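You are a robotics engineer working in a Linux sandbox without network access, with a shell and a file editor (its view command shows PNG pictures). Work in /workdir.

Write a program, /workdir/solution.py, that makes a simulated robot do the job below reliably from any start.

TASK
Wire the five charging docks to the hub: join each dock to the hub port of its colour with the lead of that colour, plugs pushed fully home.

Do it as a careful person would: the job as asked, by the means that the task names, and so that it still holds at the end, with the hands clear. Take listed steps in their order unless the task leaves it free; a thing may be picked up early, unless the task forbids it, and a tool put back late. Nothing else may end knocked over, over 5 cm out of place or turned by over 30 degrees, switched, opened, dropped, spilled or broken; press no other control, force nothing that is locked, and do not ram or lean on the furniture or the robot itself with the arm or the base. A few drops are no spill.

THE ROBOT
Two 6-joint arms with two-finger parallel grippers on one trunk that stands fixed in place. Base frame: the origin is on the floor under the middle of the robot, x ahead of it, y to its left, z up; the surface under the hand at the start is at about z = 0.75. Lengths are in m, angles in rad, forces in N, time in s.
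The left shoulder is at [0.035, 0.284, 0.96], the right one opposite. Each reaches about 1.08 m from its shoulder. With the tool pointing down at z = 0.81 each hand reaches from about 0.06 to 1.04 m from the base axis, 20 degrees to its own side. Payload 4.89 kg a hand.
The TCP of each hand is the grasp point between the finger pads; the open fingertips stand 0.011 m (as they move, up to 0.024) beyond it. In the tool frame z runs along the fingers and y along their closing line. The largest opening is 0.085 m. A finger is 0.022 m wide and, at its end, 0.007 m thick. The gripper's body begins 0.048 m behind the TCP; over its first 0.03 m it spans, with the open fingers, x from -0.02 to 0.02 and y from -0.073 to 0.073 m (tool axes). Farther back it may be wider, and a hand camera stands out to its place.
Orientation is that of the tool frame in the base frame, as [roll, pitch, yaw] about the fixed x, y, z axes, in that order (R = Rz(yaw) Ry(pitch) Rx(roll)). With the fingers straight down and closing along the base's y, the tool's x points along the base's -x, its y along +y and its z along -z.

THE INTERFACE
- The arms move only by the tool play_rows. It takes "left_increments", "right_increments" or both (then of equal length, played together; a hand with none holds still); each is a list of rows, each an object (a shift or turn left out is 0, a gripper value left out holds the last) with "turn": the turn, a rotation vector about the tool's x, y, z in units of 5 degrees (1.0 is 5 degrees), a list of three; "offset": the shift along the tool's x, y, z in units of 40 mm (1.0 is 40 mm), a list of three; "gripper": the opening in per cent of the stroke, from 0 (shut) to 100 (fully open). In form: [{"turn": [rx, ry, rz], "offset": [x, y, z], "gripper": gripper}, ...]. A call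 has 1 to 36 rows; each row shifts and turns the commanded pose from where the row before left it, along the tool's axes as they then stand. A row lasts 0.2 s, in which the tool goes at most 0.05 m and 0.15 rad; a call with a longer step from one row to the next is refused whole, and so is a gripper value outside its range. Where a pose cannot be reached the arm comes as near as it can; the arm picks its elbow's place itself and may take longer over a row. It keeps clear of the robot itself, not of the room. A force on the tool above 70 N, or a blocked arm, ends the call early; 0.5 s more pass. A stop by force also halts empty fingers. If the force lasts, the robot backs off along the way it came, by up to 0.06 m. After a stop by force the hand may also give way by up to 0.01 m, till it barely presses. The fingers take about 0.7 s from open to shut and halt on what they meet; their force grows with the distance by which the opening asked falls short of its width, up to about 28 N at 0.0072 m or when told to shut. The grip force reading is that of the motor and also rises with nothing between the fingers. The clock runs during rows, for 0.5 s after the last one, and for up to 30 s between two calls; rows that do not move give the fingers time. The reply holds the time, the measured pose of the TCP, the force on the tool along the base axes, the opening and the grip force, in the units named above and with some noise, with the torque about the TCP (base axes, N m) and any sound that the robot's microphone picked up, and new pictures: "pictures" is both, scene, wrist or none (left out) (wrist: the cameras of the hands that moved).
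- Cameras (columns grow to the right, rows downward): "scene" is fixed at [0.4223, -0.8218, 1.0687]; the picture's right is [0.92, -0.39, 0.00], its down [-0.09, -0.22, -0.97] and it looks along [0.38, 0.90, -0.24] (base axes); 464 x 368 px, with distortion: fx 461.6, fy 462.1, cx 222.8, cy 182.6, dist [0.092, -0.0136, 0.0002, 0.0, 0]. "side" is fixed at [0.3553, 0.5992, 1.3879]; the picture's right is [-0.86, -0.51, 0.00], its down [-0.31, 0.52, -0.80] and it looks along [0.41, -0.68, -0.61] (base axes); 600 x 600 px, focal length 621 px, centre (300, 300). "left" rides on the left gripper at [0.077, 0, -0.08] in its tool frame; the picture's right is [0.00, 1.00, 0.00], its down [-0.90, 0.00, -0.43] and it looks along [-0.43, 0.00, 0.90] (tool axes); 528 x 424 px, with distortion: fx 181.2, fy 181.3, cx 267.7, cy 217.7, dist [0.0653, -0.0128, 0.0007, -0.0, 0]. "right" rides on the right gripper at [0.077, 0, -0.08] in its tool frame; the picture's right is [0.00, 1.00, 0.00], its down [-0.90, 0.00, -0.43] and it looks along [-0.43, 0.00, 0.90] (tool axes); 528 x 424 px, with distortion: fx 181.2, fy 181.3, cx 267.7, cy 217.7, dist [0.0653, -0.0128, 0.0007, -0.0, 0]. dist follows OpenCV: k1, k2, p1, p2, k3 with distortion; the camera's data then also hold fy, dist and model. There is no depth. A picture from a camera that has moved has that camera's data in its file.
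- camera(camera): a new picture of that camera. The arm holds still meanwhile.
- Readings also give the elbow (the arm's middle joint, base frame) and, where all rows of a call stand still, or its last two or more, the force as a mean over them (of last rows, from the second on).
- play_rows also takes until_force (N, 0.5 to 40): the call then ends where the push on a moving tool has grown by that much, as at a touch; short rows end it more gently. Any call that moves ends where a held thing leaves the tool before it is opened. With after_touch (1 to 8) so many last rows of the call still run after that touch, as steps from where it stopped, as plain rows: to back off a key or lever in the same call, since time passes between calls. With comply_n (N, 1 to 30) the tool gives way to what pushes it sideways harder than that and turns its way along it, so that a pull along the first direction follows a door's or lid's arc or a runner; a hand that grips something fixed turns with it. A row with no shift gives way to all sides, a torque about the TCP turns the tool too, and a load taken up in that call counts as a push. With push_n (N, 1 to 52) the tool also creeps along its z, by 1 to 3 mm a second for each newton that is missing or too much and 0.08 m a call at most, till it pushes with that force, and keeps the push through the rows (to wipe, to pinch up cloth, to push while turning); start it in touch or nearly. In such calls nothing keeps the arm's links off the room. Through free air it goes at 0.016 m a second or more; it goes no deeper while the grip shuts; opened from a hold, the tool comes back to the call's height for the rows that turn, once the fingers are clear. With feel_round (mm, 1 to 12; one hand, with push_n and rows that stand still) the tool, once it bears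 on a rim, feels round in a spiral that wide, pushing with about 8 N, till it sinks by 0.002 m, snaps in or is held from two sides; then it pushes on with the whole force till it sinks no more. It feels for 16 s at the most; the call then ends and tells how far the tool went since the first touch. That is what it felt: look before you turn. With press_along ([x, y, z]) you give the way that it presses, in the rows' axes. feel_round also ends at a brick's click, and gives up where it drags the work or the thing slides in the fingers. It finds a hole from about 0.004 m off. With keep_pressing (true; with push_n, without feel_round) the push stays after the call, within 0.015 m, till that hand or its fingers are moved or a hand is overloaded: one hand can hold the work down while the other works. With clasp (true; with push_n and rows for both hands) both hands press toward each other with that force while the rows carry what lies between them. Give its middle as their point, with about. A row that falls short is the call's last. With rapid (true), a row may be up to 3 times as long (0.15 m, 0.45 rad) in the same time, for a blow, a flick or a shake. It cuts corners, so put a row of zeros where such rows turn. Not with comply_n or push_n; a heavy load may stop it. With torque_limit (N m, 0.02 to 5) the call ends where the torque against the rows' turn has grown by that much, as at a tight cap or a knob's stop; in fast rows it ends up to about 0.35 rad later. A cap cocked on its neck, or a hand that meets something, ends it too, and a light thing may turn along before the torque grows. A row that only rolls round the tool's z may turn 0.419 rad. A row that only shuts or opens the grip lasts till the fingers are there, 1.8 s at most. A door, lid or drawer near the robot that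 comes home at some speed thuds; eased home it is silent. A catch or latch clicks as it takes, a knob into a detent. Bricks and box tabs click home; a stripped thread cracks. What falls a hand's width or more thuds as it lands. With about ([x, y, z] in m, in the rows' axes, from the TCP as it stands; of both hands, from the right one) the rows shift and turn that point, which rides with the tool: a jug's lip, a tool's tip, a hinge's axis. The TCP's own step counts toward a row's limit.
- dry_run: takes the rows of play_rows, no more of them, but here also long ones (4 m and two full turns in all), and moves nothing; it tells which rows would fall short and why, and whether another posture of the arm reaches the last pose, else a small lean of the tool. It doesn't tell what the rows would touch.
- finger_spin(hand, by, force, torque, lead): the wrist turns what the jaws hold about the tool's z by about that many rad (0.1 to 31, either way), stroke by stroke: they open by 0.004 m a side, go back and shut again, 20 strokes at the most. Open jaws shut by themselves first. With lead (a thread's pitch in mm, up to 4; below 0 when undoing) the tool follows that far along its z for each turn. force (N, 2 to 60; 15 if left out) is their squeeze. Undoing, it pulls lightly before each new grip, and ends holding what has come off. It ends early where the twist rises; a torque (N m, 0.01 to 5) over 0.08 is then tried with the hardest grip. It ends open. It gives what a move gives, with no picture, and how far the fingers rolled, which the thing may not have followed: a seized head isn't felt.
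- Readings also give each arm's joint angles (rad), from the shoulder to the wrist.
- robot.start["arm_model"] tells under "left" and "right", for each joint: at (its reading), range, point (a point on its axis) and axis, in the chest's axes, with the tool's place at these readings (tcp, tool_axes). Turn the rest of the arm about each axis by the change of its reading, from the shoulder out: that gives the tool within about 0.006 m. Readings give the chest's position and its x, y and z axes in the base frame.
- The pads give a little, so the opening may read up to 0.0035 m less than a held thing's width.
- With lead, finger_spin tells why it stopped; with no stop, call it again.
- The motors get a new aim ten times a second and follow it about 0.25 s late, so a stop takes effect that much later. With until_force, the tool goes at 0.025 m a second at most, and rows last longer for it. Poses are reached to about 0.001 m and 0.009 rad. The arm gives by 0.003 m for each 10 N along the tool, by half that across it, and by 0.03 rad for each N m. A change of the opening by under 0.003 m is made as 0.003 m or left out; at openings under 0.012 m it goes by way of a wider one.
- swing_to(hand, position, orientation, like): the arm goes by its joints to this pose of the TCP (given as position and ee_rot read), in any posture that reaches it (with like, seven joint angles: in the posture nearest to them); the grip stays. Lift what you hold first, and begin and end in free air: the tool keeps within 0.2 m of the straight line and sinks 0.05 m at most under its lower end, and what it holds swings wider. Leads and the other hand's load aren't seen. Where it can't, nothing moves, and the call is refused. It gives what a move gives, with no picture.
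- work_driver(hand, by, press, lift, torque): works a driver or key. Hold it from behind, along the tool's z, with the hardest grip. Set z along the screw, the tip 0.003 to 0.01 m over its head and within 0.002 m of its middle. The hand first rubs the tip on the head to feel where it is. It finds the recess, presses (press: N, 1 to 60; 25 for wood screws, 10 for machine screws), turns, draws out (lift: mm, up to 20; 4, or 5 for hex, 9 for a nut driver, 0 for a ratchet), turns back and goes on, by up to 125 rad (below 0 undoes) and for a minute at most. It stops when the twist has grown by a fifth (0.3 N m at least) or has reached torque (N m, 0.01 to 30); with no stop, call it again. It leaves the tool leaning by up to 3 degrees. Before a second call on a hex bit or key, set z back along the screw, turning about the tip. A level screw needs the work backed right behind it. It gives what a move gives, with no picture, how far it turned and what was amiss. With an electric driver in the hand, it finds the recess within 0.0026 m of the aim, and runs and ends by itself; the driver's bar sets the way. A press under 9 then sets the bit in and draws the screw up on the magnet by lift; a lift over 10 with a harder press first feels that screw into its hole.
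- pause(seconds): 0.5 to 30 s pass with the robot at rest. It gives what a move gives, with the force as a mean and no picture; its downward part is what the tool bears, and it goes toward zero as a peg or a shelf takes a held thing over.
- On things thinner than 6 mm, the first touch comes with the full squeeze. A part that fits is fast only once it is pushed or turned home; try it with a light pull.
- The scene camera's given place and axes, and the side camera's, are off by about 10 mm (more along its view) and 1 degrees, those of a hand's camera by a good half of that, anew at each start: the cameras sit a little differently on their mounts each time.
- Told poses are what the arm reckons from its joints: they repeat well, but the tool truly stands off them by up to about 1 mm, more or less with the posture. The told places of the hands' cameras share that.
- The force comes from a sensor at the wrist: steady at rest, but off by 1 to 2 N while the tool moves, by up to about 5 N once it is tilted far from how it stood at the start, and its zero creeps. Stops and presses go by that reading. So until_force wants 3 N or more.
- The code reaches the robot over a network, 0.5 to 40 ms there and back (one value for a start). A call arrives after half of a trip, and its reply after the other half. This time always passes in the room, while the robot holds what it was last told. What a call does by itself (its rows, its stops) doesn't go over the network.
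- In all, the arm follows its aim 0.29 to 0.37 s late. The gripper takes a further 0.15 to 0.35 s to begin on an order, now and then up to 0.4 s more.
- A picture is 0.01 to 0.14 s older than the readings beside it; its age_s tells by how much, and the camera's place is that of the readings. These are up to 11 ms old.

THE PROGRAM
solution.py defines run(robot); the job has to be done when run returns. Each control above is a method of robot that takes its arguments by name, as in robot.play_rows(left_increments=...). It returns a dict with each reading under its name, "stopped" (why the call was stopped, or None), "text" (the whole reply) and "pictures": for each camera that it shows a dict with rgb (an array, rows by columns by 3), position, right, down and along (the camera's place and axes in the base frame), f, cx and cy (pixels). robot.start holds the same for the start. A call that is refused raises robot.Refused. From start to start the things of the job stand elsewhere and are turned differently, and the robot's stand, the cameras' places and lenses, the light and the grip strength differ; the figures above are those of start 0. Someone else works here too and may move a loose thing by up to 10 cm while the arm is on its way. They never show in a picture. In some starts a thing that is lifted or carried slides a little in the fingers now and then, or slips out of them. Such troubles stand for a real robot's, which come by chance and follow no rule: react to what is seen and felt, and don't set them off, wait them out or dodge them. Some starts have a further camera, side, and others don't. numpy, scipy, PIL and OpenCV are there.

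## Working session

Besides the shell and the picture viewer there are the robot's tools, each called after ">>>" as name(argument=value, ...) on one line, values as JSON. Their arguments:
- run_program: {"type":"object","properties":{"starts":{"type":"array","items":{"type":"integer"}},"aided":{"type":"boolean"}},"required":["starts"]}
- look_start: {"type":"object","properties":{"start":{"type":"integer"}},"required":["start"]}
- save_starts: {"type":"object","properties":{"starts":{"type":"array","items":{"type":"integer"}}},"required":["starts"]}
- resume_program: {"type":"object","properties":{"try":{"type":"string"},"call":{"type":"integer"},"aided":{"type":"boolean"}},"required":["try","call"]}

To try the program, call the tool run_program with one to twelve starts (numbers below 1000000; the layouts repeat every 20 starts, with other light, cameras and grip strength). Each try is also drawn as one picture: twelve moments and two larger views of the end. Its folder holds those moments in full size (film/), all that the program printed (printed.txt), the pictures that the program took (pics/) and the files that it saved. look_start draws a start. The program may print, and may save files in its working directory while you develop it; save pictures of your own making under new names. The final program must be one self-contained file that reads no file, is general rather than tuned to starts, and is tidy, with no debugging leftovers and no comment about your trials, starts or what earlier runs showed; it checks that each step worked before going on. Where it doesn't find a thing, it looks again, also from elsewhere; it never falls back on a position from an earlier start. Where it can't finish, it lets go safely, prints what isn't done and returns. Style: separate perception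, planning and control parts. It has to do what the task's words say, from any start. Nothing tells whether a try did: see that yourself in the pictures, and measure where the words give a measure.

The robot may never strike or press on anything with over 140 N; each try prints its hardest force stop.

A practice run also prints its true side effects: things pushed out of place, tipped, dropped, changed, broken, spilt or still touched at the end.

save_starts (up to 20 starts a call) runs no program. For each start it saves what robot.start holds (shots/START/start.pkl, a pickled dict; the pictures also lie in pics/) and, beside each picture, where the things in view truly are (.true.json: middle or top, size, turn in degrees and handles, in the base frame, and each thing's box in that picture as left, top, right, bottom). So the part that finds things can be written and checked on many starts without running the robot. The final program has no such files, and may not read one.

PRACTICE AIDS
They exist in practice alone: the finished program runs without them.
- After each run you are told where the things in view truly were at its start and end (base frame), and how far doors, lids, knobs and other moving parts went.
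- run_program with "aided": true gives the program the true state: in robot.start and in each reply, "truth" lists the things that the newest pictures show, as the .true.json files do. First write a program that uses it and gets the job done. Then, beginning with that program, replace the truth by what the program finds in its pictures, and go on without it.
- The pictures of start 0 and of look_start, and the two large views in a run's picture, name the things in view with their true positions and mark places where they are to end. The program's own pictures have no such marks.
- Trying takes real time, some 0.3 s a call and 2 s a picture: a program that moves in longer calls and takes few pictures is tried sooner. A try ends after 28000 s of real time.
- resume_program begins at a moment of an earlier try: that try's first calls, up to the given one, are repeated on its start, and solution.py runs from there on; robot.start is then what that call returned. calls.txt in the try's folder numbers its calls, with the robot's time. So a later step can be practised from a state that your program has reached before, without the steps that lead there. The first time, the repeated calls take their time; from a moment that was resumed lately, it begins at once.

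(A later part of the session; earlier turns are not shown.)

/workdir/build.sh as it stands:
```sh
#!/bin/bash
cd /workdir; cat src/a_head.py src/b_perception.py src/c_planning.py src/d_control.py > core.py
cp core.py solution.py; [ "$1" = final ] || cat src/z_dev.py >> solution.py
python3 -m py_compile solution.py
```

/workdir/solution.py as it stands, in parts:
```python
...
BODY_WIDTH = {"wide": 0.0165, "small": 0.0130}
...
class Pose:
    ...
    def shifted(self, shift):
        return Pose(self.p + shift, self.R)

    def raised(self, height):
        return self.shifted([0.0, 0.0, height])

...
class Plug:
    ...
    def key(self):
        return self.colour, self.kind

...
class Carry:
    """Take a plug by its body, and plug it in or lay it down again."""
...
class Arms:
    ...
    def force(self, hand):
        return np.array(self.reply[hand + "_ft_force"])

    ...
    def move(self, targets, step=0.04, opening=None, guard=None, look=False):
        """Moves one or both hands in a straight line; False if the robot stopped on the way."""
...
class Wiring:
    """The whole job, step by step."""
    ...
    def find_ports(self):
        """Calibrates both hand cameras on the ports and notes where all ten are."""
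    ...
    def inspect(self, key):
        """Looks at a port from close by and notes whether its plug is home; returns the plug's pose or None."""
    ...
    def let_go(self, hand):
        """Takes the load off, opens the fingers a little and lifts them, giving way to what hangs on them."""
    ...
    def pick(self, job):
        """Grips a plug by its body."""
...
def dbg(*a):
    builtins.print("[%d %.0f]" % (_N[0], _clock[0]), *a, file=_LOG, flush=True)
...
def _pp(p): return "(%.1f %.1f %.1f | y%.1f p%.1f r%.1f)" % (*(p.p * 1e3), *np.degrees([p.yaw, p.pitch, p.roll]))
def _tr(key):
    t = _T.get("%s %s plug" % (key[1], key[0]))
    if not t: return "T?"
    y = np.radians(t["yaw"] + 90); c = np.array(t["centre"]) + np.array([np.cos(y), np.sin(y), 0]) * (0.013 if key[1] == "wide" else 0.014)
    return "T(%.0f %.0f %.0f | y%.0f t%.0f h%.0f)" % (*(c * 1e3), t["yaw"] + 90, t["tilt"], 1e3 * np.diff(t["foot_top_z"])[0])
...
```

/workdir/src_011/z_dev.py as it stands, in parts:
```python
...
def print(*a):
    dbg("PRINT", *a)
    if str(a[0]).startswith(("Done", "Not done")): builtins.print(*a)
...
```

>>> run_program(starts=[12,13,14,16,17,18,19], aided=true)

```text
start 12: the program ran to its end; ended at 773 s after 382 calls; force stops 0; side effects: none; picture: runs/013_start12/film.png
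truly, at the start (base frame, m): blue charging lead middle [0.66, 0.245, 0.752]; wide blue plug middle [0.737, 0.144, 0.754], turned -127.0 degrees; small blue plug middle [0.778, 0.201, 0.754], turned -127.0 degrees; red charging lead middle [0.726, 0.011, 0.752]; wide red plug middle [0.85, 0.036, 0.754], turned -63.0 degrees; small red plug middle [0.817, 0.098, 0.754], turned -63.0 degrees; orange charging lead middle [0.675, -0.099, 0.752]; wide orange plug middle [0.802, -0.11, 0.754], turned -111.0 degrees; small orange plug middle [0.775, -0.175, 0.754], turned -111.0 degrees; yellow charging lead middle [0.736, -0.333, 0.752]; wide yellow plug middle [0.859, -0.365, 0.754], turned -89.0 degrees; small yellow plug middle [0.856, -0.295, 0.754], turned -89.0 degrees; green charging lead middle [0.593, -0.385, 0.751]; wide green plug middle [0.72, -0.396, 0.754], turned -111.0 degrees; small green plug middle [0.694, -0.461, 0.754], turned -111.0 degrees
truly, at the end (base frame, m): blue charging lead middle [0.772, -0.096, 0.768]; wide blue plug middle [0.887, -0.185, 0.788], turned -90.0 degrees; small blue plug middle [0.886, -0.005, 0.787], turned -90.0 degrees; red charging lead middle [0.8, 0.015, 0.768]; wide red plug middle [0.887, -0.145, 0.788], turned -90.0 degrees; small red plug middle [0.886, 0.175, 0.788], turned -89.0 degrees; orange charging lead middle [0.778, -0.34, 0.771]; wide orange plug middle [0.887, -0.225, 0.788], turned -90.0 degrees; small orange plug middle [0.886, -0.455, 0.788], turned -90.0 degrees; yellow charging lead middle [0.774, -0.014, 0.768]; wide yellow plug middle [0.887, -0.105, 0.788], turned -90.0 degrees; small yellow plug middle [0.886, 0.085, 0.788], turned -90.0 degrees; green charging lead middle [0.768, -0.317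, 0.767]; wide green plug middle [0.887, -0.265, 0.788], turned -90.0 degrees; small green plug middle [0.886, -0.365, 0.788], turned -90.0 degrees; docked smartwatch middle [0.948, -0.455, 0.814], turned -90.0 degrees
Done: all ten plugs are home.

start 13: the program ran to its end; ended at 757 s after 391 calls; force stops 0; side effects: none; picture: runs/013_start13/film.png
truly, at the start (base frame, m): blue charging lead middle [0.656, 0.261, 0.752]; wide blue plug middle [0.751, 0.177, 0.754], turned -115.0 degrees; small blue plug middle [0.78, 0.241, 0.754], turned -115.0 degrees; red charging lead middle [0.744, 0.125, 0.752]; wide red plug middle [0.866, 0.144, 0.754], turned -70.0 degrees; small red plug middle [0.841, 0.209, 0.754], turned -70.0 degrees; orange charging lead middle [0.72, 0.034, 0.752]; wide orange plug middle [0.836, 0.079, 0.754], turned -75.0 degrees; small orange plug middle [0.845, 0.016, 0.754], turned -84.0 degrees; yellow charging lead middle [0.678, -0.058, 0.752]; wide yellow plug middle [0.786, -0.121, 0.754], turned -108.0 degrees; small yellow plug middle [0.804, -0.057, 0.754], turned -102.0 degrees; green charging lead middle [0.634, -0.352, 0.752]; wide green plug middle [0.746, -0.292, 0.754], turned -78.0 degrees; small green plug middle [0.76, -0.36, 0.754], turned -78.0 degrees
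truly, at the end (base frame, m): blue charging lead middle [0.772, 0.004, 0.769]; wide blue plug middle [0.887, -0.085, 0.788], turned -91.0 degrees; small blue plug middle [0.886, 0.095, 0.788], turned -90.0 degrees; red charging lead middle [0.801, 0.112, 0.769]; wide red plug middle [0.887, -0.045, 0.788], turned -90.0 degrees; small red plug middle [0.886, 0.275, 0.788], turned -89.0 degrees; orange charging lead middle [0.779, -0.238, 0.771]; wide orange plug middle [0.887, -0.125, 0.789], turned -90.0 degrees; small orange plug middle [0.886, -0.355, 0.788], turned -90.0 degrees; yellow charging lead middle [0.774, 0.088, 0.768]; wide yellow plug middle [0.887, -0.005, 0.788], turned -90.0 degrees; small yellow plug middle [0.886, 0.185, 0.788], turned -90.0 degrees; green charging lead middle [0.768, -0.209, 0.767]; wide green plug middle [0.887, -0.165, 0.788], turned -90.0 degrees; small green plug middle [0.886, -0.265, 0.788], turned -90.0 degrees; docked smartwatch middle [0.948, -0.355, 0.814], turned -90.0 degrees
Done: all ten plugs are home.

start 14: the program ran to its end; ended at 810 s after 416 calls; force stops 0; side effects: none; picture: runs/013_start14/film.png
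truly, at the start (base frame, m): blue charging lead middle [0.606, 0.212, 0.752]; wide blue plug middle [0.727, 0.173, 0.754], turned -92.0 degrees; small blue plug middle [0.728, 0.243, 0.754], turned -92.0 degrees; red charging lead middle [0.704, -0.041, 0.752]; wide red plug middle [0.821, -0.091, 0.754], turned -97.0 degrees; small red plug middle [0.829, -0.021, 0.754], turned -97.0 degrees; orange charging lead middle [0.7, -0.09, 0.753]; wide orange plug middle [0.822, -0.055, 0.754], turned -90.0 degrees; small orange plug middle [0.821, -0.125, 0.754], turned -90.0 degrees; yellow charging lead middle [0.668, -0.248, 0.752]; wide yellow plug middle [0.794, -0.236, 0.754], turned -69.0 degrees; small yellow plug middle [0.768, -0.171, 0.754], turned -69.0 degrees; green charging lead middle [0.642, -0.428, 0.752]; wide green plug middle [0.749, -0.359, 0.754], turned -73.0 degrees; small green plug middle [0.768, -0.427, 0.754], turned -73.0 degrees; docked smartwatch middle [0.948, -0.405, 0.814], turned -90.0 degrees
truly, at the end (base frame, m): blue charging lead middle [0.772, -0.046, 0.77]; wide blue plug middle [0.887, -0.135, 0.788], turned -90.0 degrees; small blue plug middle [0.885, 0.045, 0.789], turned -90.0 degrees; red charging lead middle [0.8, 0.064, 0.768]; wide red plug middle [0.887, -0.095, 0.788], turned -90.0 degrees; small red plug middle [0.886, 0.225, 0.788], turned -90.0 degrees; orange charging lead middle [0.778, -0.29, 0.771]; wide orange plug middle [0.886, -0.175, 0.788], turned -89.0 degrees; small orange plug middle [0.886, -0.405, 0.788], turned -91.0 degrees; yellow charging lead middle [0.773, 0.035, 0.768]; wide yellow plug middle [0.887, -0.055, 0.788], turned -90.0 degrees; small yellow plug middle [0.886, 0.134,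 0.788], turned -89.0 degrees; green charging lead middle [0.768, -0.262, 0.767]; wide green plug middle [0.887, -0.215, 0.788], turned -90.0 degrees; small green plug middle [0.886, -0.315, 0.788], turned -90.0 degrees; docked smartwatch middle [0.948, -0.405, 0.814], turned -90.0 degrees
Done: all ten plugs are home.

start 16: the program ran to its end; ended at 750 s after 388 calls; force stops 0; side effects: none; picture: runs/013_start16/film.png
truly, at the start (base frame, m): blue charging lead middle [0.589, 0.201, 0.75]; wide blue plug middle [0.694, 0.119, 0.754], turned -113.0 degrees; small blue plug middle [0.707, 0.19, 0.754], turned -118.0 degrees; red charging lead middle [0.682, 0.196, 0.752]; wide red plug middle [0.783, 0.118, 0.754], turned -111.0 degrees; small red plug middle [0.807, 0.184, 0.754], turned -111.0 degrees; orange charging lead middle [0.701, 0.047, 0.752]; wide orange plug middle [0.828, 0.057, 0.754], turned -101.0 degrees; small orange plug middle [0.813, -0.011, 0.754], turned -101.0 degrees; yellow charging lead middle [0.631, -0.124, 0.752]; wide yellow plug middle [0.741, -0.188, 0.754], turned -104.0 degrees; small yellow plug middle [0.757, -0.12, 0.754], turned -104.0 degrees; green charging lead middle [0.637, -0.309, 0.752]; wide green plug middle [0.758, -0.272, 0.754], turned -89.0 degrees; small green plug middle [0.758, -0.343, 0.754], turned -89.0 degrees
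truly, at the end (base frame, m): blue charging lead middle [0.773, 0.003, 0.767]; wide blue plug middle [0.887, -0.085, 0.788], turned -90.0 degrees; small blue plug middle [0.886, 0.095, 0.788], turned -90.0 degrees; red charging lead middle [0.799, 0.115, 0.771]; wide red plug middle [0.887, -0.045, 0.788], turned -90.0 degrees; small red plug middle [0.886, 0.275, 0.788], turned -90.0 degrees; orange charging lead middle [0.778, -0.239, 0.771]; wide orange plug middle [0.887, -0.125, 0.788], turned -90.0 degrees; small orange plug middle [0.886, -0.355, 0.788], turned -90.0 degrees; yellow charging lead middle [0.773, 0.091, 0.769]; wide yellow plug middle [0.887, -0.005, 0.788], turned -90.0 degrees; small yellow plug middle [0.886, 0.185, 0.788], turned -90.0 degrees; green charging lead middle [0.768, -0.212, 0.767]; wide green plug middle [0.887, -0.165, 0.788], turned -90.0 degrees; small green plug middle [0.886, -0.265, 0.788], turned -90.0 degrees; docked smartwatch middle [0.948, -0.355, 0.814], turned -90.0 degrees
Done: all ten plugs are home.

start 17: the program ran to its end; ended at 814 s after 400 calls; force stops 0; side effects: none; picture: runs/013_start17/film.png
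truly, at the start (base frame, m): blue charging lead middle [0.737, 0.383, 0.752]; wide blue plug middle [0.829, 0.296, 0.754], turned -117.0 degrees; small blue plug middle [0.86, 0.359, 0.754], turned -117.0 degrees; red charging lead middle [0.662, 0.13, 0.752]; wide red plug middle [0.781, 0.085, 0.754], turned -95.0 degrees; small red plug middle [0.785, 0.155, 0.754], turned -95.0 degrees; orange charging lead middle [0.687, -0.066, 0.752]; wide orange plug middle [0.792, -0.035, 0.754], turned -68.0 degrees; small orange plug middle [0.817, -0.101, 0.754], turned -68.0 degrees; yellow charging lead middle [0.626, -0.122, 0.752]; wide yellow plug middle [0.737, -0.185, 0.754], turned -104.0 degrees; small yellow plug middle [0.752, -0.116, 0.754], turned -104.0 degrees; green charging lead middle [0.658, -0.332, 0.752]; wide green plug middle [0.765, -0.263, 0.754], turned -73.0 degrees; small green plug middle [0.784, -0.331, 0.754], turned -73.0 degrees
truly, at the end (base frame, m): blue charging lead middle [0.772, 0.008, 0.769]; wide blue plug middle [0.887, -0.085, 0.788], turned -90.0 degrees; small blue plug middle [0.886, 0.095, 0.788], turned -90.0 degrees; red charging lead middle [0.8, 0.115, 0.769]; wide red plug middle [0.887, -0.045, 0.788], turned -90.0 degrees; small red plug middle [0.886, 0.275, 0.788], turned -90.0 degrees; orange charging lead middle [0.781, -0.225, 0.771]; wide orange plug middle [0.887, -0.125, 0.788], turned -90.0 degrees; small orange plug middle [0.886, -0.355, 0.788], turned -91.0 degrees; yellow charging lead middle [0.773, 0.092, 0.768]; wide yellow plug middle [0.887, -0.005, 0.788], turned -90.0 degrees; small yellow plug middle [0.886, 0.185, 0.788], turned -90.0 degrees; green charging lead middle [0.768, -0.218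, 0.767]; wide green plug middle [0.887, -0.165, 0.788], turned -90.0 degrees; small green plug middle [0.886, -0.265, 0.788], turned -90.0 degrees; docked smartwatch middle [0.948, -0.355, 0.814], turned -90.0 degrees
Done: all ten plugs are home.

start 18: the program ran to its end; ended at 965 s after 492 calls; force stops 0; side effects: none; picture: runs/013_start18/film.png
truly, at the start (base frame, m): blue charging lead middle [0.678, 0.238, 0.752]; wide blue plug middle [0.794, 0.186, 0.754], turned -98.0 degrees; small blue plug middle [0.802, 0.256, 0.754], turned -98.0 degrees; red charging lead middle [0.674, 0.131, 0.752]; wide red plug middle [0.746, 0.026, 0.754], turned -130.0 degrees; small red plug middle [0.789, 0.081, 0.754], turned -130.0 degrees; orange charging lead middle [0.712, -0.037, 0.752]; wide orange plug middle [0.834, 0.016, 0.754], turned -94.0 degrees; small orange plug middle [0.827, -0.054, 0.754], turned -94.0 degrees; yellow charging lead middle [0.686, -0.191, 0.752]; wide yellow plug middle [0.775, -0.282, 0.754], turned -119.0 degrees; small yellow plug middle [0.809, -0.22, 0.754], turned -119.0 degrees; green charging lead middle [0.663, -0.397, 0.752]; wide green plug middle [0.79, -0.4, 0.754], turned -107.0 degrees; small green plug middle [0.768, -0.466, 0.754], turned -107.0 degrees; docked smartwatch middle [0.948, -0.315, 0.814], turned -90.0 degrees
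truly, at the end (base frame, m): blue charging lead middle [0.772, -0.044, 0.769]; wide blue plug middle [0.887, -0.135, 0.788], turned -90.0 degrees; small blue plug middle [0.886, 0.045, 0.788], turned -90.0 degrees; red charging lead middle [0.8, 0.065, 0.769]; wide red plug middle [0.887, -0.095, 0.788], turned -90.0 degrees; small red plug middle [0.886, 0.225, 0.788], turned -89.0 degrees; orange charging lead middle [0.78, -0.299, 0.771]; wide orange plug middle [0.887, -0.175, 0.788], turned -90.0 degrees; small orange plug middle [0.886, -0.405, 0.788], turned -90.0 degrees; yellow charging lead middle [0.774, 0.035, 0.768]; wide yellow plug middle [0.887, -0.055, 0.788], turned -90.0 degrees; small yellow plug middle [0.886, 0.135, 0.788], turned -89.0 degrees; green charging lead middle [0.768, -0.267, 0.767]; wide green plug middle [0.887, -0.215, 0.788], turned -90.0 degrees; small green plug middle [0.886, -0.315, 0.788], turned -90.0 degrees; docked smartwatch middle [0.948, -0.405, 0.814], turned -90.0 degrees
Done: all ten plugs are home.

start 19: the program ran to its end; ended at 716 s after 367 calls; force stops 0; side effects: none; picture: runs/013_start19/film.png
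truly, at the start (base frame, m): blue charging lead middle [0.625, 0.209, 0.752]; wide blue plug middle [0.751, 0.194, 0.754], turned -81.0 degrees; small blue plug middle [0.739, 0.263, 0.754], turned -81.0 degrees; red charging lead middle [0.726, 0.095, 0.752]; wide red plug middle [0.844, 0.047, 0.754], turned -96.0 degrees; small red plug middle [0.851, 0.117, 0.754], turned -96.0 degrees; orange charging lead middle [0.655, 0.001, 0.752]; wide orange plug middle [0.782, 0.006, 0.754], turned -104.0 degrees; small orange plug middle [0.764, -0.061, 0.754], turned -104.0 degrees; yellow charging lead middle [0.697, -0.126, 0.752]; wide yellow plug middle [0.798, -0.203, 0.754], turned -111.0 degrees; small yellow plug middle [0.822, -0.137, 0.754], turned -111.0 degrees; green charging lead middle [0.681, -0.429, 0.752]; wide green plug middle [0.779, -0.349, 0.754], turned -66.0 degrees; small green plug middle [0.806, -0.414, 0.754], turned -66.0 degrees; docked smartwatch middle [0.948, 0.185, 0.814], turned -90.0 degrees
truly, at the end (base frame, m): blue charging lead middle [0.772, 0.003, 0.769]; wide blue plug middle [0.887, -0.085, 0.788], turned -90.0 degrees; small blue plug middle [0.886, 0.095, 0.788], turned -90.0 degrees; red charging lead middle [0.8, 0.115, 0.769]; wide red plug middle [0.887, -0.045, 0.788], turned -90.0 degrees; small red plug middle [0.886, 0.275, 0.788], turned -89.0 degrees; orange charging lead middle [0.778, -0.241, 0.771]; wide orange plug middle [0.887, -0.125, 0.788], turned -90.0 degrees; small orange plug middle [0.886, -0.355, 0.788], turned -90.0 degrees; yellow charging lead middle [0.774, 0.089, 0.768]; wide yellow plug middle [0.887, -0.005, 0.788], turned -90.0 degrees; small yellow plug middle [0.886, 0.185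, 0.788], turned -90.0 degrees; green charging lead middle [0.768, -0.212, 0.767]; wide green plug middle [0.887, -0.165, 0.788], turned -90.0 degrees; small green plug middle [0.886, -0.265, 0.788], turned -90.0 degrees; docked smartwatch middle [0.948, -0.355, 0.814], turned -90.0 degrees
Done: all ten plugs are home.
```

```bash
cd /workdir; cp -r src src_013; for s in 12 13 14 16 17 18 19; do echo "== $s"; grep -E "PRINT|HEARD.*(thud|knock|fall)|DRAW|-> spot|slid True|push False" runs/013_start$s/log.txt | cut -c1-170; done; echo; echo LAST SEATS; for r in runs/011_* runs/012_* runs/013_*; do echo -n "$r: "; grep " seat " $r/log.txt | tail -10 | awk '{printf "%s/%s ", $6, $(NF-1)}'; echo; done
```

```text
== 12
[99 197] CARRY small yellow (870.3 -294.6 755.7 | y1.6 p-0.5 r2.5) right tilt0 open22 -> spot (855.1 -44.5 754.8 | y27.8 p-0.0 r0.0)
[382 773] PRINT Done: all ten plugs are home.
== 13
[332 648] DRAW blue left (736.0 168.5 751.9 | y52.4 p-0.0 r0.0) by [-30.   0.] lift 0.01
[391 757] PRINT Done: all ten plugs are home.
== 14
[229 445] DRAW yellow right (607.3 -298.6 751.2 | y-26.9 p0.0 r0.0) by [-150.    0.] lift 0.01
[352 693] DRAW blue left (719.0 115.4 752.3 | y81.9 p-0.0 r0.0) by [-21.2 -21.2] lift 0.01
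[388 766]   push False 876.3:4 876.4:10 876.5:14 876.6:20 876.7:23 lat [3.9 4.8]
[416 810] PRINT Done: all ten plugs are home.
== 16
[294 568] DRAW yellow right (582.0 -151.6 752.8 | y-15.3 p0.0 r0.0) by [-86.9 -23.3] lift 0.01
[388 750] PRINT Done: all ten plugs are home.
== 17
[99 200] DRAW yellow right (575.9 -74.0 751.3 | y7.4 p-0.0 r0.0) by [-84.8 -84.9] lift 0.035
[310 623] CARRY wide blue (840.0 290.5 755.4 | y-27.7 p-0.5 r-1.1) left tilt0 open26 -> spot (854.6 45.6 754.0 | y-26.9 p0.0 r0.0)
[400 814] PRINT Done: all ten plugs are home.
== 18
[101 203] CARRY small yellow (820.5 -227.2 753.7 | y-29.5 p-0.4 r-5.7) right tilt0 open22 -> spot (824.3 -109.4 753.0 | y15.0 p-0.0 r0.0)
[171 355]   push False 872.7:10 872.9:14 873.0:17 873.2:24 lat [-2.8  3.2]
[180 363]   push False 873.1:8 873.3:13 873.4:16 873.5:21 873.6:26 lat [-3.4  4. ]
[187 371]   push False 873.0:7 873.1:14 873.2:16 873.3:21 873.4:27 lat [-3.7  4.1]
[193 377]   push False 873.1:7 873.2:13 873.3:16 873.5:23 lat [-3.1  3. ]
[199 384]   push False 872.9:11 872.9:15 873.0:17 873.2:24 lat [-2.4  3.5]
[204 395] PRINT yellow lead: the plug does not go into its port
[314 599] DRAW orange right (639.9 -25.2 751.9 | y30.2 p-0.0 r0.0) by [-144.9  -38.9] lift 0.01
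[398 778] DRAW blue left (598.0 223.5 751.9 | y-55.0 p0.0 r0.0) by [-29.   -7.8] lift 0.035
[492 965] PRINT Done: all ten plugs are home.
== 19
[367 716] PRINT Done: all ten plugs are home.

LAST SEATS
runs/011_start0: -0.2/t90 -0.2/t91 -0.2/t91 -0.3/t90 -0.7/t90 -0.3/t90 -1.1/t88 0.1/t92 0.1/t91 -0.4/t90 
runs/011_start15: -0.1/t90 -0.6/t91 0.3/t90 0.3/t89 0.3/t90 -0.3/t90 0.4/t90 -1.6/t88 -0.7/t91 -0.4/t90 
runs/011_start5: -0.3/t90 -0.3/t91 0.6/t91 0.1/t89 0.1/t90 -0.9/t86 0.5/t90 -0.8/t91 -0.0/t91 -0.1/t90 
runs/011_start7: -0.2/t90 -0.2/t91 0.2/t91 -0.5/t90 -0.4/t90 -0.3/t90 -0.4/t90 -1.0/t90 -0.3/t91 -1.2/t90 
runs/011_start8: -0.5/t90 -0.9/t89 -0.0/t90 -0.1/t90 -0.7/t89 -0.1/t90 0.3/t90 -0.8/t91 -0.3/t91 -0.0/t90 
runs/011_start9: -0.7/t90 -0.6/t91 -0.0/t90 0.4/t91 0.3/t90 -0.5/t89 0.4/t90 -1.0/t90 -0.3/t91 -1.0/t90 
runs/012_start1: -0.5/t91 -1.3/t89 -0.3/t90 0.2/t91 -0.9/t87 -0.7/t88 0.4/t91 -0.3/t91 -0.1/t91 -1.0/t90 
runs/012_start10: -1.0/t90 -0.6/t91 -0.4/t91 0.9/t93 -0.3/t91 -0.6/t90 -0.4/t90 -1.0/t89 -0.6/t90 -0.9/t90 
runs/012_start11: -0.7/t90 -0.4/t91 0.5/t91 -0.3/t89 0.9/t92 -0.4/t90 -0.0/t90 -0.9/t89 -0.1/t91 -1.0/t89 
runs/012_start2: -0.4/t90 -0.7/t90 0.5/t90 0.1/t89 0.9/t91 -0.0/t89 0.1/t90 -0.7/t91 -0.2/t91 -0.7/t90 
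runs/012_start3: -0.7/t90 -0.3/t91 -0.4/t91 -0.4/t90 -0.3/t90 -0.5/t90 -1.0/t90 -1.6/t89 -0.7/t91 -1.2/t90 
runs/012_start4: 0.2/t90 -0.6/t91 0.5/t91 0.1/t89 0.1/t90 -0.3/t90 0.3/t88 -1.8/t90 -0.7/t91 -1.0/t90 
runs/012_start6: -0.3/t91 -0.7/t91 -0.2/t91 1.6/t94 0.2/t91 -0.8/t90 -0.9/t88 1.1/t95 -0.4/t91 -0.3/t90 
runs/013_start12: 0.1/t90 -0.2/t91 0.6/t91 0.2/t89 -0.1/t90 -0.2/t90 0.6/t90 0.1/t92 -0.1/t90 -0.3/t90 
runs/013_start13: -0.4/t90 -0.1/t91 -0.3/t91 -0.6/t88 0.3/t90 -0.4/t90 0.2/t90 -1.4/t89 0.0/t91 -0.2/t90 
runs/013_start14: -0.9/t90 -0.6/t91 0.7/t91 1.8/t91 0.2/t90 0.4/t90 0.7/t91 -2.5/t85 -0.1/t91 -0.5/t90 
runs/013_start16: -0.6/t90 -0.6/t91 0.2/t91 0.0/t90 -0.3/t90 -0.5/t90 -0.8/t89 -1.2/t90 -0.9/t91 -0.8/t90 
runs/013_start17: -0.1/t90 -0.2/t91 0.6/t91 -0.3/t90 -0.6/t90 -0.6/t90 0.0/t90 -1.1/t91 -0.2/t91 -0.6/t90 
runs/013_start18: -1.0/t90 -0.8/t91 -0.1/t91 -0.1/t90 -0.3/t90 -0.8/t90 -0.0/t90 -0.9/t90 -0.2/t91 -0.9/t90 
runs/013_start19: -0.5/t90 -1.1/t91 -0.0/t91 -0.6/t89 0.2/t90 -0.3/t89 0.2/t90 -0.9/t90 -0.2/t91 -1.0/t90 
```

```bash
cd /workdir; awk '/CARRY small blue/{p=1} p{print; n++} n>12{exit}' runs/012_start6/log.txt | cut -c1-260; echo; awk '/CARRY wide orange/{p=1} p{print; n++} n>10{exit}' runs/013_start14/log.txt | cut -c1-260; echo;  awk '/CARRY small blue/{p=1} p{print; n++} n>10{exit}' runs/013_start14/log.txt | cut -c1-260
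```

```text
[361 721] CARRY small blue (690.1 269.9 755.7 | y94.3 p-0.6 r-0.9) left tilt0 open22 -> port (854.6 124.4 753.8 | y18.0 p-0.0 r0.0)
[364 728]   locate (690.0 271.1 754.3 | y93.9 p-0.0 r0.0) f0.08 T(690 271 754 | y94 t90 h8) w22.3
[367 734]   locate (690.1 271.2 754.3 | y94.0 p-0.0 r0.0) f0.10 T(690 271 754 | y94 t90 h8) w22.3
[368 736]   grip 13.0
[370 748]   slid False [ 0.1 -1. ] (824.3 94.2 814.8 | y-0.5 p-0.4 r-0.1) T(824 94 814 | y0 t96 h13)
[380 760] HEARD snap
[381 761]   push True 878.4:2 879.2:4 879.7:6 880.6:9 881.1:13 882.8:12 884.8:12* 884.9:17 lat [2.8 2.5]
[386 768]   seat ('blue', 'small') 1.5 -0.0 f0.09 T(899 95 786 | y0 t95 h13)
[388 774]   seat ('orange', 'small') -0.3 -0.6 f0.08 T(900 -355 788 | y0 t91 h9)
[389 776]   seat ('green', 'small') -0.7 -0.3 f0.09 T(900 -265 788 | y0 t91 h9)
[390 778]   seat ('green', 'wide') -0.2 0.3 f0.08 T(900 -165 788 | y0 t91 h9)
[391 779]   seat ('orange', 'wide') 1.6 0.4 f0.07 T(900 -125 787 | y0 t94 h12)
[392 780]   seat ('blue', 'wide') 0.2 -1.1 f0.08 T(900 -85 788 | y0 t91 h9)

[132 268] CARRY wide orange (827.2 -51.8 755.8 | y54.4 p5.9 r-4.2) right tilt0 open24 -> port (854.6 -160.2 753.8 | y21.0 p-0.0 r0.0)
[134 277]   locate (826.9 -51.9 755.8 | y54.8 p5.9 r0.0) f0.09 T(827 -51 756 | y55 t83 h13) w24.0
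[138 284]   locate (826.0 -52.3 755.8 | y56.3 p5.9 r-0.0) f0.09 T(827 -51 756 | y56 t83 h13) w24.0
[139 285]   grip 16.5
[141 293]   slid False [-0.   0.5] (824.9 -175.3 813.5 | y0.1 p0.3 r-0.1) T(827 -175 812 | y0 t89 h9)
[149 304] HEARD snap
[151 306]   push True 877.5:5 877.9:10 879.0:11 879.1:14 880.7:15 883.2:10* 883.7:13 883.8:18 lat [-1.4  4.3]
[156 313]   seat ('orange', 'wide') 1.4 0.3 f0.09 T(899 -175 788 | y0 t92 h9)
[162 326] SURVEY 12 r485 (833 -93 6 y-8 p-1 r-7 f0.11) (842 -24 6 y-7 p-2 r7 f0.11) | y480 (806 -231 5 y22 p-1 r-5 f0.12) (781 -166 6 y22 p-1 r1 f0.10) | b480 (739 173 5 y-2 p-1 r-2 f0.11) (742 242 6 y-3 p-2 r-0 f0.13) X o>y o>g o>g g>y
[162 326] CARRY wide red (833.0 -93.3 755.9 | y-7.8 p-1.4 r-6.7) right tilt0 open26 -> port (854.6 -95.2 753.8 | y-6.2 p0.0 r0.0)
[164 334]   locate (833.8 -93.2 753.7 | y-8.1 p0.0 r0.0) f0.11 T(834 -93 754 | y-8 t90 h8) w25.5

[372 732] CARRY small blue (730.2 200.9 756.9 | y74.0 p-4.4 r-0.0) left tilt5 open22 -> port (854.6 74.8 753.8 | y18.0 p-0.0 r0.0)
[374 738]   locate (730.8 201.2 756.9 | y73.5 p-4.4 r0.0) f0.15 T(731 201 754 | y73 t90 h8) w21.6
[377 743]   locate (730.5 200.6 756.9 | y73.4 p-4.4 r0.0) f0.14 T(731 201 754 | y73 t90 h8) w21.6
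[378 745]   grip 13.2
[380 755]   slid False [-0.8  0.3] (825.1 45.0 814.2 | y0.2 p-0.2 r-0.1) T(826 45 812 | y0 t86 h11)
[388 766]   push False 876.3:4 876.4:10 876.5:14 876.6:20 876.7:23 lat [3.9 4.8]
[389 767]   slid False [ 7.6 -0.2] (887.2 45.2 788.4 | y0.2 p-0.2 r0.1) T(888 45 787 | y0 t86 h11)
[396 774] HEARD snap
[398 776]   push True 876.6:5 877.5:8 877.8:10 878.8:13 879.7:14 882.4:11* 882.6:15 882.7:21 lat [4.1 4.5]
[403 782]   seat ('blue', 'small') -2.5 0.3 f0.11 T(899 45 789 | y0 t85 h12)
[405 789]   seat ('orange', 'small') -0.9 -0.4 f0.11 T(900 -405 788 | y-1 t90 h9)
```

```bash
cd /workdir; cat mkresume.py; cat reb.py | head -50; sed -n 288,340p src/c_planning.py; sed -n 150,165p runs/013_start14/calls.txt | cut -c1-150
```

```text
"""appends the state noted at the survey ending at call N of RUN; resume at the call printed"""
import sys,pickle,base64
from vb import records
run,n=sys.argv[1],int(sys.argv[2]); r=[r for r in records(run) if r["n"]==n][0]
st={k:r.get(k) for k in ("mount","row","table","ports","seated","last","snapped","outcomes")}
extra=sys.argv[3] if len(sys.argv)>3 else ""
open("solution.py","a").write(f'''
import base64
_st = pickle.loads(base64.b64decode({base64.b64encode(pickle.dumps(st))!r}))
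def _restore(s):
    s.arms.mount = _st["mount"]; s.row = Pose(*_st["row"]); s.table = _st["table"]
    s.ports = {{h: {{k: Pose(p, s.row.R) for k, p in v.items()}} for h, v in _st["ports"].items()}}
    s.seated = set(_st["seated"]); s.snapped = set(_st["snapped"] or _st["seated"]); s.last_lifted = _st["last"]
    {extra}
Wiring.find_ports = _restore
_model = pickle.loads(base64.b64decode({base64.b64encode(pickle.dumps({k:v for k,v in pickle.load(open(f"runs/{run}/calls.pkl","rb"))[2].items() if k in ("arm_model","chest position")}))!r}))
_Reach = Reach
Reach = lambda start, hand: _Reach(_model, hand)
''')
print("resume at call",n-r["nviews"]//2)
"""rebuilds recorded surveys with the present code"""
from vb import *
import functools
@functools.lru_cache(1)
def calls(run): return load(run)
def rebench(run,r,variants=1):
    c=calls(run); k=r["nviews"]//2; first=r["n"]-k+1
    V=[View(pic(c[i],h),r["mount"][h],True) for i in range(first,first+min(k,6*variants)) for h in c[i][2]["pictures"]]
    row=Pose(*r["row"]); return Bench(V,row,{k:Pose(p,row.R) for k,p in r["ports"]["right"].items()},r["seated"])
def record(b,r):
    pl=lambda p: None if p is None else dict(colour=p.colour, kind=p.kind, pose=(p.pose.p, p.pose.R), width=p.width, misfit=p.misfit, in_port=p.in_port)
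    return {**r,"leads":{c:(L.points,{k:pl(p) for k,p in L.plugs.items()}) for c,L in b.leads.items()},"crossings":[(x.lower,x.upper,x.point) for x in b.crossings]}
if __name__=="__main__":
    for run in sys.argv[1:]:
        for r in records(run):
            b=rebuild(r); bad=[f"{c}{len(L.points)*5}" for c,L in b.leads.items() if not L.whole]+[c+" none" for c in COLOURS if c not in b.leads]
            bad+=[f"{k} {c} unfit" for c,L in b.leads.items() for k,p in L.plugs.items() if p is not None and p.misfit>1]
            if bad or r["nviews"]>12: print(run,r["n"],r["nviews"],bad)
                 + 40 * np.maximum(PLUG_ROOM - room[0], 0) + 8 * np.maximum(0.015 - np.minimum(*room[1:]), 0)
                 + 10 * np.maximum(0.07 - self._apart(lead, plug.kind, cells), 0)
                 + 100 * np.maximum(np.linalg.norm(cells - other_end, axis=1) - 0.72 * LEAD_LENGTH, 0) * bool(lead.anchored))
        for upper in self._uppers(lead):
            ways = np.linspace(plug.pose.p, cells, 30)[..., :2]
            costs += cKDTree(upper.points[:, :2]).query(ways)[0].min(axis=0) < 0.01
        inserters = self._inserters(plug.key)
        for cell in np.argsort(costs):
            spot = Pose(cells[cell], turn(lean[cell]))
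            above = spot.raised(CARRY_HEIGHT)
            if self.reach[job.hand].covers(tool_at(above, job.tilt)) and any(
                    self.reach[hand].covers(tool_at(above, tilt), margin=0.04) for hand, tilt in inserters):
                return spot
        return as_gripped(plug.pose, self.row.p[2])

    def _carry(self, lead):
        """The best plug of a lead to carry next, or None."""
        jobs = []
        for kind in self._leading_kinds(lead):
            if lead.plugs[kind] is not None:
                apart = self._apart(lead, kind)
                jobs += [(job.cost + 10 * max(0.08 - apart, 0) + apart, job)
                         for job in self._carries(lead, lead.plugs[kind])]
        job = min(jobs, key=lambda pair: pair[0], default=(0, None))[1]
        return job and replace(job, spot=self._free_spot(job))

    # ---- unhooking two leads ---------------------------------------------------------

    def _meetings(self, lead, kind, other):
        """Where a lead, followed from one plug, crosses another: the point's number, and whether it is on top."""
        line = lead.from_end(kind)
        return sorted((np.argmin(np.linalg.norm(line - crossing.point, axis=1)), crossing.upper == lead.colour)
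                      for crossing in self.bench.crossings
                      if {crossing.lower, crossing.upper} == {lead.colour, other.colour})

    def _unhookings(self, lead, kind, other):
        """Where a lead runs first over and then under another: ways to lift its plug back across."""
        meetings = self._meetings(lead, kind, other)
        on_top = [top for _, top in meetings]
        if len(set(on_top)) < 2 or on_top != sorted(on_top, reverse=True) or lead.plugs[kind] is None:
            return
        line, pivot = lead.from_end(kind), meetings[on_top.index(False)][0]
        cells = self._cells()
        chords = np.linalg.norm((cells - line[pivot])[:, :2], axis=1)
        headings = (cells - line[pivot])[:, :2] / chords[:, None]
        tree = cKDTree(np.vstack([self._foreign(lead), line[pivot:]])[:, :2])
        room = np.minimum(tree.query(cells[:, :2] - GRIP_BACK * headings)[0], tree.query(cells[:, :2])[0] + 0.003)
        moved = np.linalg.norm(cells - line[0], axis=1)
        costs = moved + 10 * np.maximum(PLUG_ROOM - room, 0) + np.abs(chords - pivot * SPACING)
        usable = ((crossing_counts(line[meetings[0][0] // 2], cells, other.points) == sum(on_top))
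                  & (crossing_counts(line[min(pivot + 6, len(line) - 1)], cells, other.points) == 1) & (room > 0.021)
                  & (np.abs(moved - 0.085) < 0.06) & (np.abs(chords / (pivot * SPACING) - 0.88) < 0.14))
        for job in self._carries(lead, lead.plugs[kind]):
150 304.9 s play_rows
151 305.7 s play_rows
152 306.8 s play_rows
153 308.0 s play_rows
154 309.8 s play_rows
155 311.5 s play_rows
156 313.0 s play_rows
157 316.5 s play_rows
158 318.2 s play_rows
159 320.2 s play_rows
160 322.1 s play_rows
161 324.1 s play_rows
162 326.0 s play_rows
163 331.2 s play_rows
164 334.1 s play_rows
165 335.0 s play_rows
```

```bash
cd /workdir; ./build.sh; python3 mkresume.py 013_start14 162; cat >> solution.py <<'EOF'
def _work(s):
    s.find_ports(); a = s.arms; key = ("orange", "wide"); hand = "right"; port = s.ports[hand][key]
    def take():
        pose = s.inspect(key)
        job = Carry(Plug(*key, pose, BODY_WIDTH[key[1]], 0.0, True), hand, 0.0, 0.0255, True, 0.0, pose)
        return job, s.pick(job)
    def ramp(way, limit, far, step=0.0005):
        start, idle, out, x0 = a.aim[hand], a.force(hand), [], a.pose(hand).p[0]
        for i in range(1, 70):
            a.move({hand: start.shifted([way * step * i, 0, 0])}, step=0.002)
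            f = (idle - a.force(hand))[0]
            out.append("%.2f:%.0f%s" % (a.pose(hand).p[0] * 1e3, f, str(a.reply.get("heard") or "")))
            if abs(f) > limit or abs(a.pose(hand).p[0] - x0) > far: break
        dbg("RAMP", way, " ".join(out))
    job, hold = take(); dbg("tcp", _pp(a.pose(hand)))
    ramp(1, 32, 0.006); s.let_go(hand)
    job, hold = take(); dbg("tcp", _pp(a.pose(hand)))
    ramp(-1, 35, 0.0055); a.move({hand: a.pose(hand)}, step=0.002, look=True); dbg(_tr(key))
    ramp(1, 30, 0.009); a.move({hand: a.pose(hand)}, step=0.002, look=True); dbg(_tr(key)); s.let_go(hand)
    job, hold = take(); dbg("tcp", _pp(a.pose(hand)))
    for i in range(6):
        a.move({hand: a.aim[hand].raised(-0.0008)}, step=0.002, look=True); dbg("down", _pp(a.pose(hand)), a.force(hand), _tr(key))
    s.let_go(hand); s.inspect(key)
Wiring.work = _work
EOF
```

```text
resume at call 156
```

>>> resume_program(try="013_start14", call=156, aided=true)

```text
start 14: the program ran to its end; ended at 417 s after 94 calls; force stops 0; side effects: none; picture: runs/014_start14/film.png
truly, at the start (base frame, m): blue charging lead middle [0.606, 0.212, 0.752]; wide blue plug middle [0.727, 0.173, 0.754], turned -92.0 degrees; small blue plug middle [0.728, 0.243, 0.754], turned -92.0 degrees; red charging lead middle [0.704, -0.041, 0.752]; wide red plug middle [0.821, -0.091, 0.754], turned -97.0 degrees; small red plug middle [0.829, -0.021, 0.754], turned -97.0 degrees; orange charging lead middle [0.7, -0.09, 0.753]; wide orange plug middle [0.822, -0.055, 0.754], turned -90.0 degrees; small orange plug middle [0.821, -0.125, 0.754], turned -90.0 degrees; yellow charging lead middle [0.668, -0.248, 0.752]; wide yellow plug middle [0.794, -0.236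, 0.754], turned -69.0 degrees; small yellow plug middle [0.768, -0.171, 0.754], turned -69.0 degrees; green charging lead middle [0.642, -0.428, 0.752]; wide green plug middle [0.749, -0.359, 0.754], turned -73.0 degrees; small green plug middle [0.768, -0.427, 0.754], turned -73.0 degrees; docked smartwatch middle [0.948, -0.405, 0.814], turned -90.0 degrees
truly, at the end (base frame, m): blue charging lead middle [0.606, 0.212, 0.752]; wide blue plug middle [0.727, 0.173, 0.754], turned -92.0 degrees; small blue plug middle [0.728, 0.243, 0.754], turned -92.0 degrees; red charging lead middle [0.704, -0.041, 0.752]; wide red plug middle [0.821, -0.091, 0.754], turned -98.0 degrees; small red plug middle [0.829, -0.021, 0.754], turned -97.0 degrees; orange charging lead middle [0.772, -0.298, 0.765]; wide orange plug middle [0.875, -0.171, 0.755], turned -67.0 degrees; small orange plug middle [0.886, -0.405, 0.788], turned -91.0 degrees; yellow charging lead middle [0.668, -0.248, 0.752]; wide yellow plug middle [0.794, -0.236, 0.754], turned -69.0 degrees; small yellow plug middle [0.768, -0.171, 0.754], turned -69.0 degrees; green charging lead middle [0.768, -0.26, 0.767]; wide green plug middle [0.887, -0.215, 0.788], turned -90.0 degrees; small green plug middle [0.886, -0.315, 0.788], turned -90.0 degrees; docked smartwatch middle [0.948, -0.405, 0.814], turned -90.0 degrees
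Not done, plugs not home: wide red, small red, wide orange, wide yellow, small yellow, wide blue, small blue
```

```bash
cd /workdir; cat runs/014_start14/log.txt | cut -c1-700
```

```text
[1 314]   seat ('orange', 'wide') 1.2 1.1 f0.10 T(899 -175 788 | y0 t92 h9)
[6 323]   grip 16.5
[6 323] tcp (883.6 -174.9 808.1 | y-178.8 p0.3 r-179.8)
[28 342] RAMP 1 883.60:0 883.70:3 883.70:3 883.70:7 883.70:7 883.80:10 883.80:10 883.80:10 883.90:13 883.90:13 884.00:17 884.00:17 884.30:20 884.50:20 884.60:20 884.70:23 884.80:22 885.00:26 885.00:26 885.10:30 885.10:30 885.30:32
[33 349]   seat ('orange', 'wide') 0.6 0.8 f0.11 T(900 -175 788 | y0 t90 h8)
[38 358]   grip 16.8
[38 358] tcp (884.4 -174.7 807.4 | y-179.2 p0.3 r-179.9)
[57 374] HEARD pop
[57 374] RAMP -1 884.40:-5 884.40:-4 884.30:-4 884.30:-8 884.30:-8 884.20:-12 884.20:-11 884.10:-14 884.10:-14 884.00:-17 884.00:-17 882.10:-14 880.60:-10 880.60:-11 880.50:-15 880.50:-15 880.40:-18 880.40:-18 874.00:-0pop
[58 375] T(890 -173 788 | y1 t90 h9)
[80 394] RAMP 1 875.00:0 875.10:0 875.10:-0 875.50:3 875.30:4 875.30:4 875.40:7 875.40:7 875.40:11 875.40:11 875.50:15 875.50:16 875.50:18 875.50:18 875.50:22 875.50:22 875.60:25 875.60:25 875.70:28 875.70:28 876.00:30 876.20:30
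[81 396] T(891 -172 787 | y1 t90 h9)
[86 403]   seat ('orange', 'wide') None None finf T(887 -166 755 | y23 t85 h12)
[87 404]   seat ('orange', 'wide') None None f0.51 T(887 -166 755 | y23 t85 h12)
[88 405]   seat ('orange', 'wide') 0.9 14.3 finf T(887 -166 755 | y23 t85 h12)
[93 414]   grip 0.0
[93 414] PRINT the fingers did not close on the plug alone
[94 418] PRINT Not done, plugs not home: wide red, small red, wide orange, wide yellow, small yellow, wide blue, small blue
[94 418] real 96 cpu 2
```

```bash
cd /workdir; awk '/CARRY wide yellow/{p=1} p{print; n++} n>26{exit}' runs/013_start18/log.txt | cut -c1-210; echo; python3 - <<'EOF'
import glob,re
for r in sorted(glob.glob('runs/01[123]_*'),key=lambda r:int(r.split('start')[1])):
    pk={'wide':[],'small':[]};kind=None
    for l in open(r+'/log.txt'):
        if 'CARRY' in l: kind=l.split()[3]
        if 'push True' in l:
            s=re.findall(r'([\d.]+):(-?\d+)(\*?)',l); i=[k for k,t in enumerate(s) if t[2]]
            pk[kind].append(max(int(t[1]) for t in s[:i[0]+1]) if i else -1)
    print(r[5:],pk)
EOF
```

```text
[155 317] CARRY wide yellow (775.9 -245.5 755.9 | y-83.7 p-5.4 r0.8) right tilt5 open26 -> port (849.3 -129.4 753.0 | y-22.7 p0.0 r0.0)
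[157 326]   locate (776.5 -245.4 755.9 | y-82.9 p-5.4 r0.0) f0.09 T(777 -246 754 | y-83 t90 h8) w25.2
[160 332]   locate (776.4 -244.3 755.9 | y-83.0 p-5.4 r0.0) f0.15 T(777 -246 754 | y-83 t90 h8) w25.2
[161 333]   grip 16.3
[163 344]   slid False [-0.4 -0.1] (825.0 -54.6 812.8 | y0.0 p0.0 r-0.2) T(827 -55 812 | y0 t85 h13)
[171 355]   push False 872.7:10 872.9:14 873.0:17 873.2:24 lat [-2.8  3.2]
[172 356]   slid False [ 1.8 -0. ] (885.5 -54.4 786.9 | y0.0 p-0.1 r-0.2) T(887 -55 786 | y0 t85 h12)
[180 363]   push False 873.1:8 873.3:13 873.4:16 873.5:21 873.6:26 lat [-3.4  4. ]
[181 365]   slid False [ 5.9 -0.1] (885.4 -55.4 788.7 | y0.2 p-0.1 r-0.1) T(888 -56 788 | y0 t85 h12)
[187 371]   push False 873.0:7 873.1:14 873.2:16 873.3:21 873.4:27 lat [-3.7  4.1]
[188 372]   slid False [1.9 0.1] (884.7 -55.3 785.4 | y0.2 p-0.1 r-0.1) T(887 -56 785 | y0 t85 h13)
[193 377]   push False 873.1:7 873.2:13 873.3:16 873.5:23 lat [-3.1  3. ]
[194 379]   slid False [8.2 0. ] (884.8 -53.2 787.0 | y0.2 p-0.1 r-0.1) T(887 -54 786 | y0 t85 h13)
[199 384]   push False 872.9:11 872.9:15 873.0:17 873.2:24 lat [-2.4  3.5]
[204 395] STOP stopped in row 6 (right hand): the force on the tool changed by as much as  [[0.1, 0.0, 0.2], [-0.2, 0.4, 0.4]]
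[204 395] PRINT yellow lead: the plug does not go into its port
[214 414] SURVEY 12 o480 (846 15 4 y-4 p-0 r0 f0.09) (840 -55 5 y-4 p-1 r-5 f0.09) | y485 (849 -132 4 y-36 p-1 r-2 f0.09) P | g490 (801 -403 3 y-18 p1 r-4 f0.10) (780 -470 3 y-18 p1 r-3 f0.10) | b480 (806 184 4
[214 414] CARRY wide yellow (848.9 -132.3 754.3 | y-35.7 p-1.4 r-2.3) right tilt5 open26 -> port (849.3 -129.4 753.0 | y-22.7 p0.0 r0.0)
[216 423]   locate (849.8 -132.3 752.9 | y-35.7 p0.0 r0.0) f0.07 T(850 -132 754 | y-35 t90 h9) w25.5
[219 428]   locate (849.7 -132.2 752.9 | y-35.4 p0.0 r0.0) f0.08 T(850 -132 754 | y-35 t90 h9) w25.5
[220 430]   grip 16.3
[222 437]   slid False [-0.7  0.3] (825.2 -55.1 812.2 | y-0.5 p-0.2 r-0.3) T(825 -55 813 | y-1 t90 h9)
[233 450] HEARD snap
[235 452]   push True 874.5:2 875.6:4 876.3:6 877.3:10 878.4:11 878.9:14 880.4:13 882.8:11* 883.6:12 883.8:17 lat [-1.1  1.7]
[240 459]   seat ('yellow', 'wide') -0.5 0.1 f0.09 T(900 -55 788 | y0 t89 h9)
[246 474] SURVEY 12 o485 (846 14 4 y-4 p-1 r0 f0.08) (841 -55 4 y-4 p-0 r-2 f0.10) | g485 (801 -403 4 y-17 p0 r-5 f0.10) (781 -470 4 y-18 p1 r1 f0.10) | b480 (806 184 5 y-8 p-0 r-2 f0.08) (816 253 5 y-8 p0 r4 f
[246 474] CARRY wide green (801.3 -402.9 753.8 | y-17.3 p0.4 r-5.4) right tilt0 open26 -> port (854.4 -259.4 753.0 | y18.3 p-0.0 r0.0)

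011_start0 {'wide': [20, 17, 12, 13, 15], 'small': [12, 19, 11, 11, 21]}
012_start1 {'wide': [16, 13, 10, 10, 10], 'small': [14, 24, 10, 17, 14]}
012_start2 {'wide': [12, 13, 13, 12, 20], 'small': [15, 12, 15, 15, 14]}
012_start3 {'wide': [15, 10, 11, 15, 14], 'small': [11, 21, 12, 16, 15]}
012_start4 {'wide': [13, 13, 13, 13, 13], 'small': [13, 13, 15, 14, 13]}
011_start5 {'wide': [13, 14, 14, 11, 18], 'small': [13, 21, 11, 14, 16]}
012_start6 {'wide': [11, 11, 12, 22, 17], 'small': [15, 12, 16, 18, 13]}
011_start7 {'wide': [19, 11, 12, 12, 14], 'small': [10, 19, 11, 20, 21]}
011_start8 {'wide': [15, 15, 13, 10, 12], 'small': [12, 14, 11, 13, 12]}
011_start9 {'wide': [22, 15, 11, 16, 19], 'small': [12, 18, 11, 12, 15]}
012_start10 {'wide': [11, 16, 13, 19, 15], 'small': [14, 10, 19, 11, 12]}
012_start11 {'wide': [13, 14, 18, 11, 12], 'small': [14, 16, 18, 11, 16]}
013_start12 {'wide': [17, 15, 13, 12, 14], 'small': [10, 14, 14, 13, 15]}
013_start13 {'wide': [12, 16, 11, 18, 14], 'small': [16, 12, 17, 16, 16]}
013_start14 {'wide': [10, 15, 18, 16, 13], 'small': [21, 10, 17, 14, 14]}
011_start15 {'wide': [14, 10, 10, 9, 12], 'small': [11, 13, 12, 13, 12]}
013_start16 {'wide': [14, 14, 12, 10, 11], 'small': [10, 12, 20, 17, 14]}
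013_start17 {'wide': [13, 19, 10, 19, 10], 'small': [13, 14, 14, 10, 12]}
013_start18 {'wide': [12, 14, 11, 17, 13], 'small': [10, 17, 13, 18, 16]}
013_start19 {'wide': [11, 15, 13, 12, 14], 'small': [11, 13, 17, 16, 11]}
```

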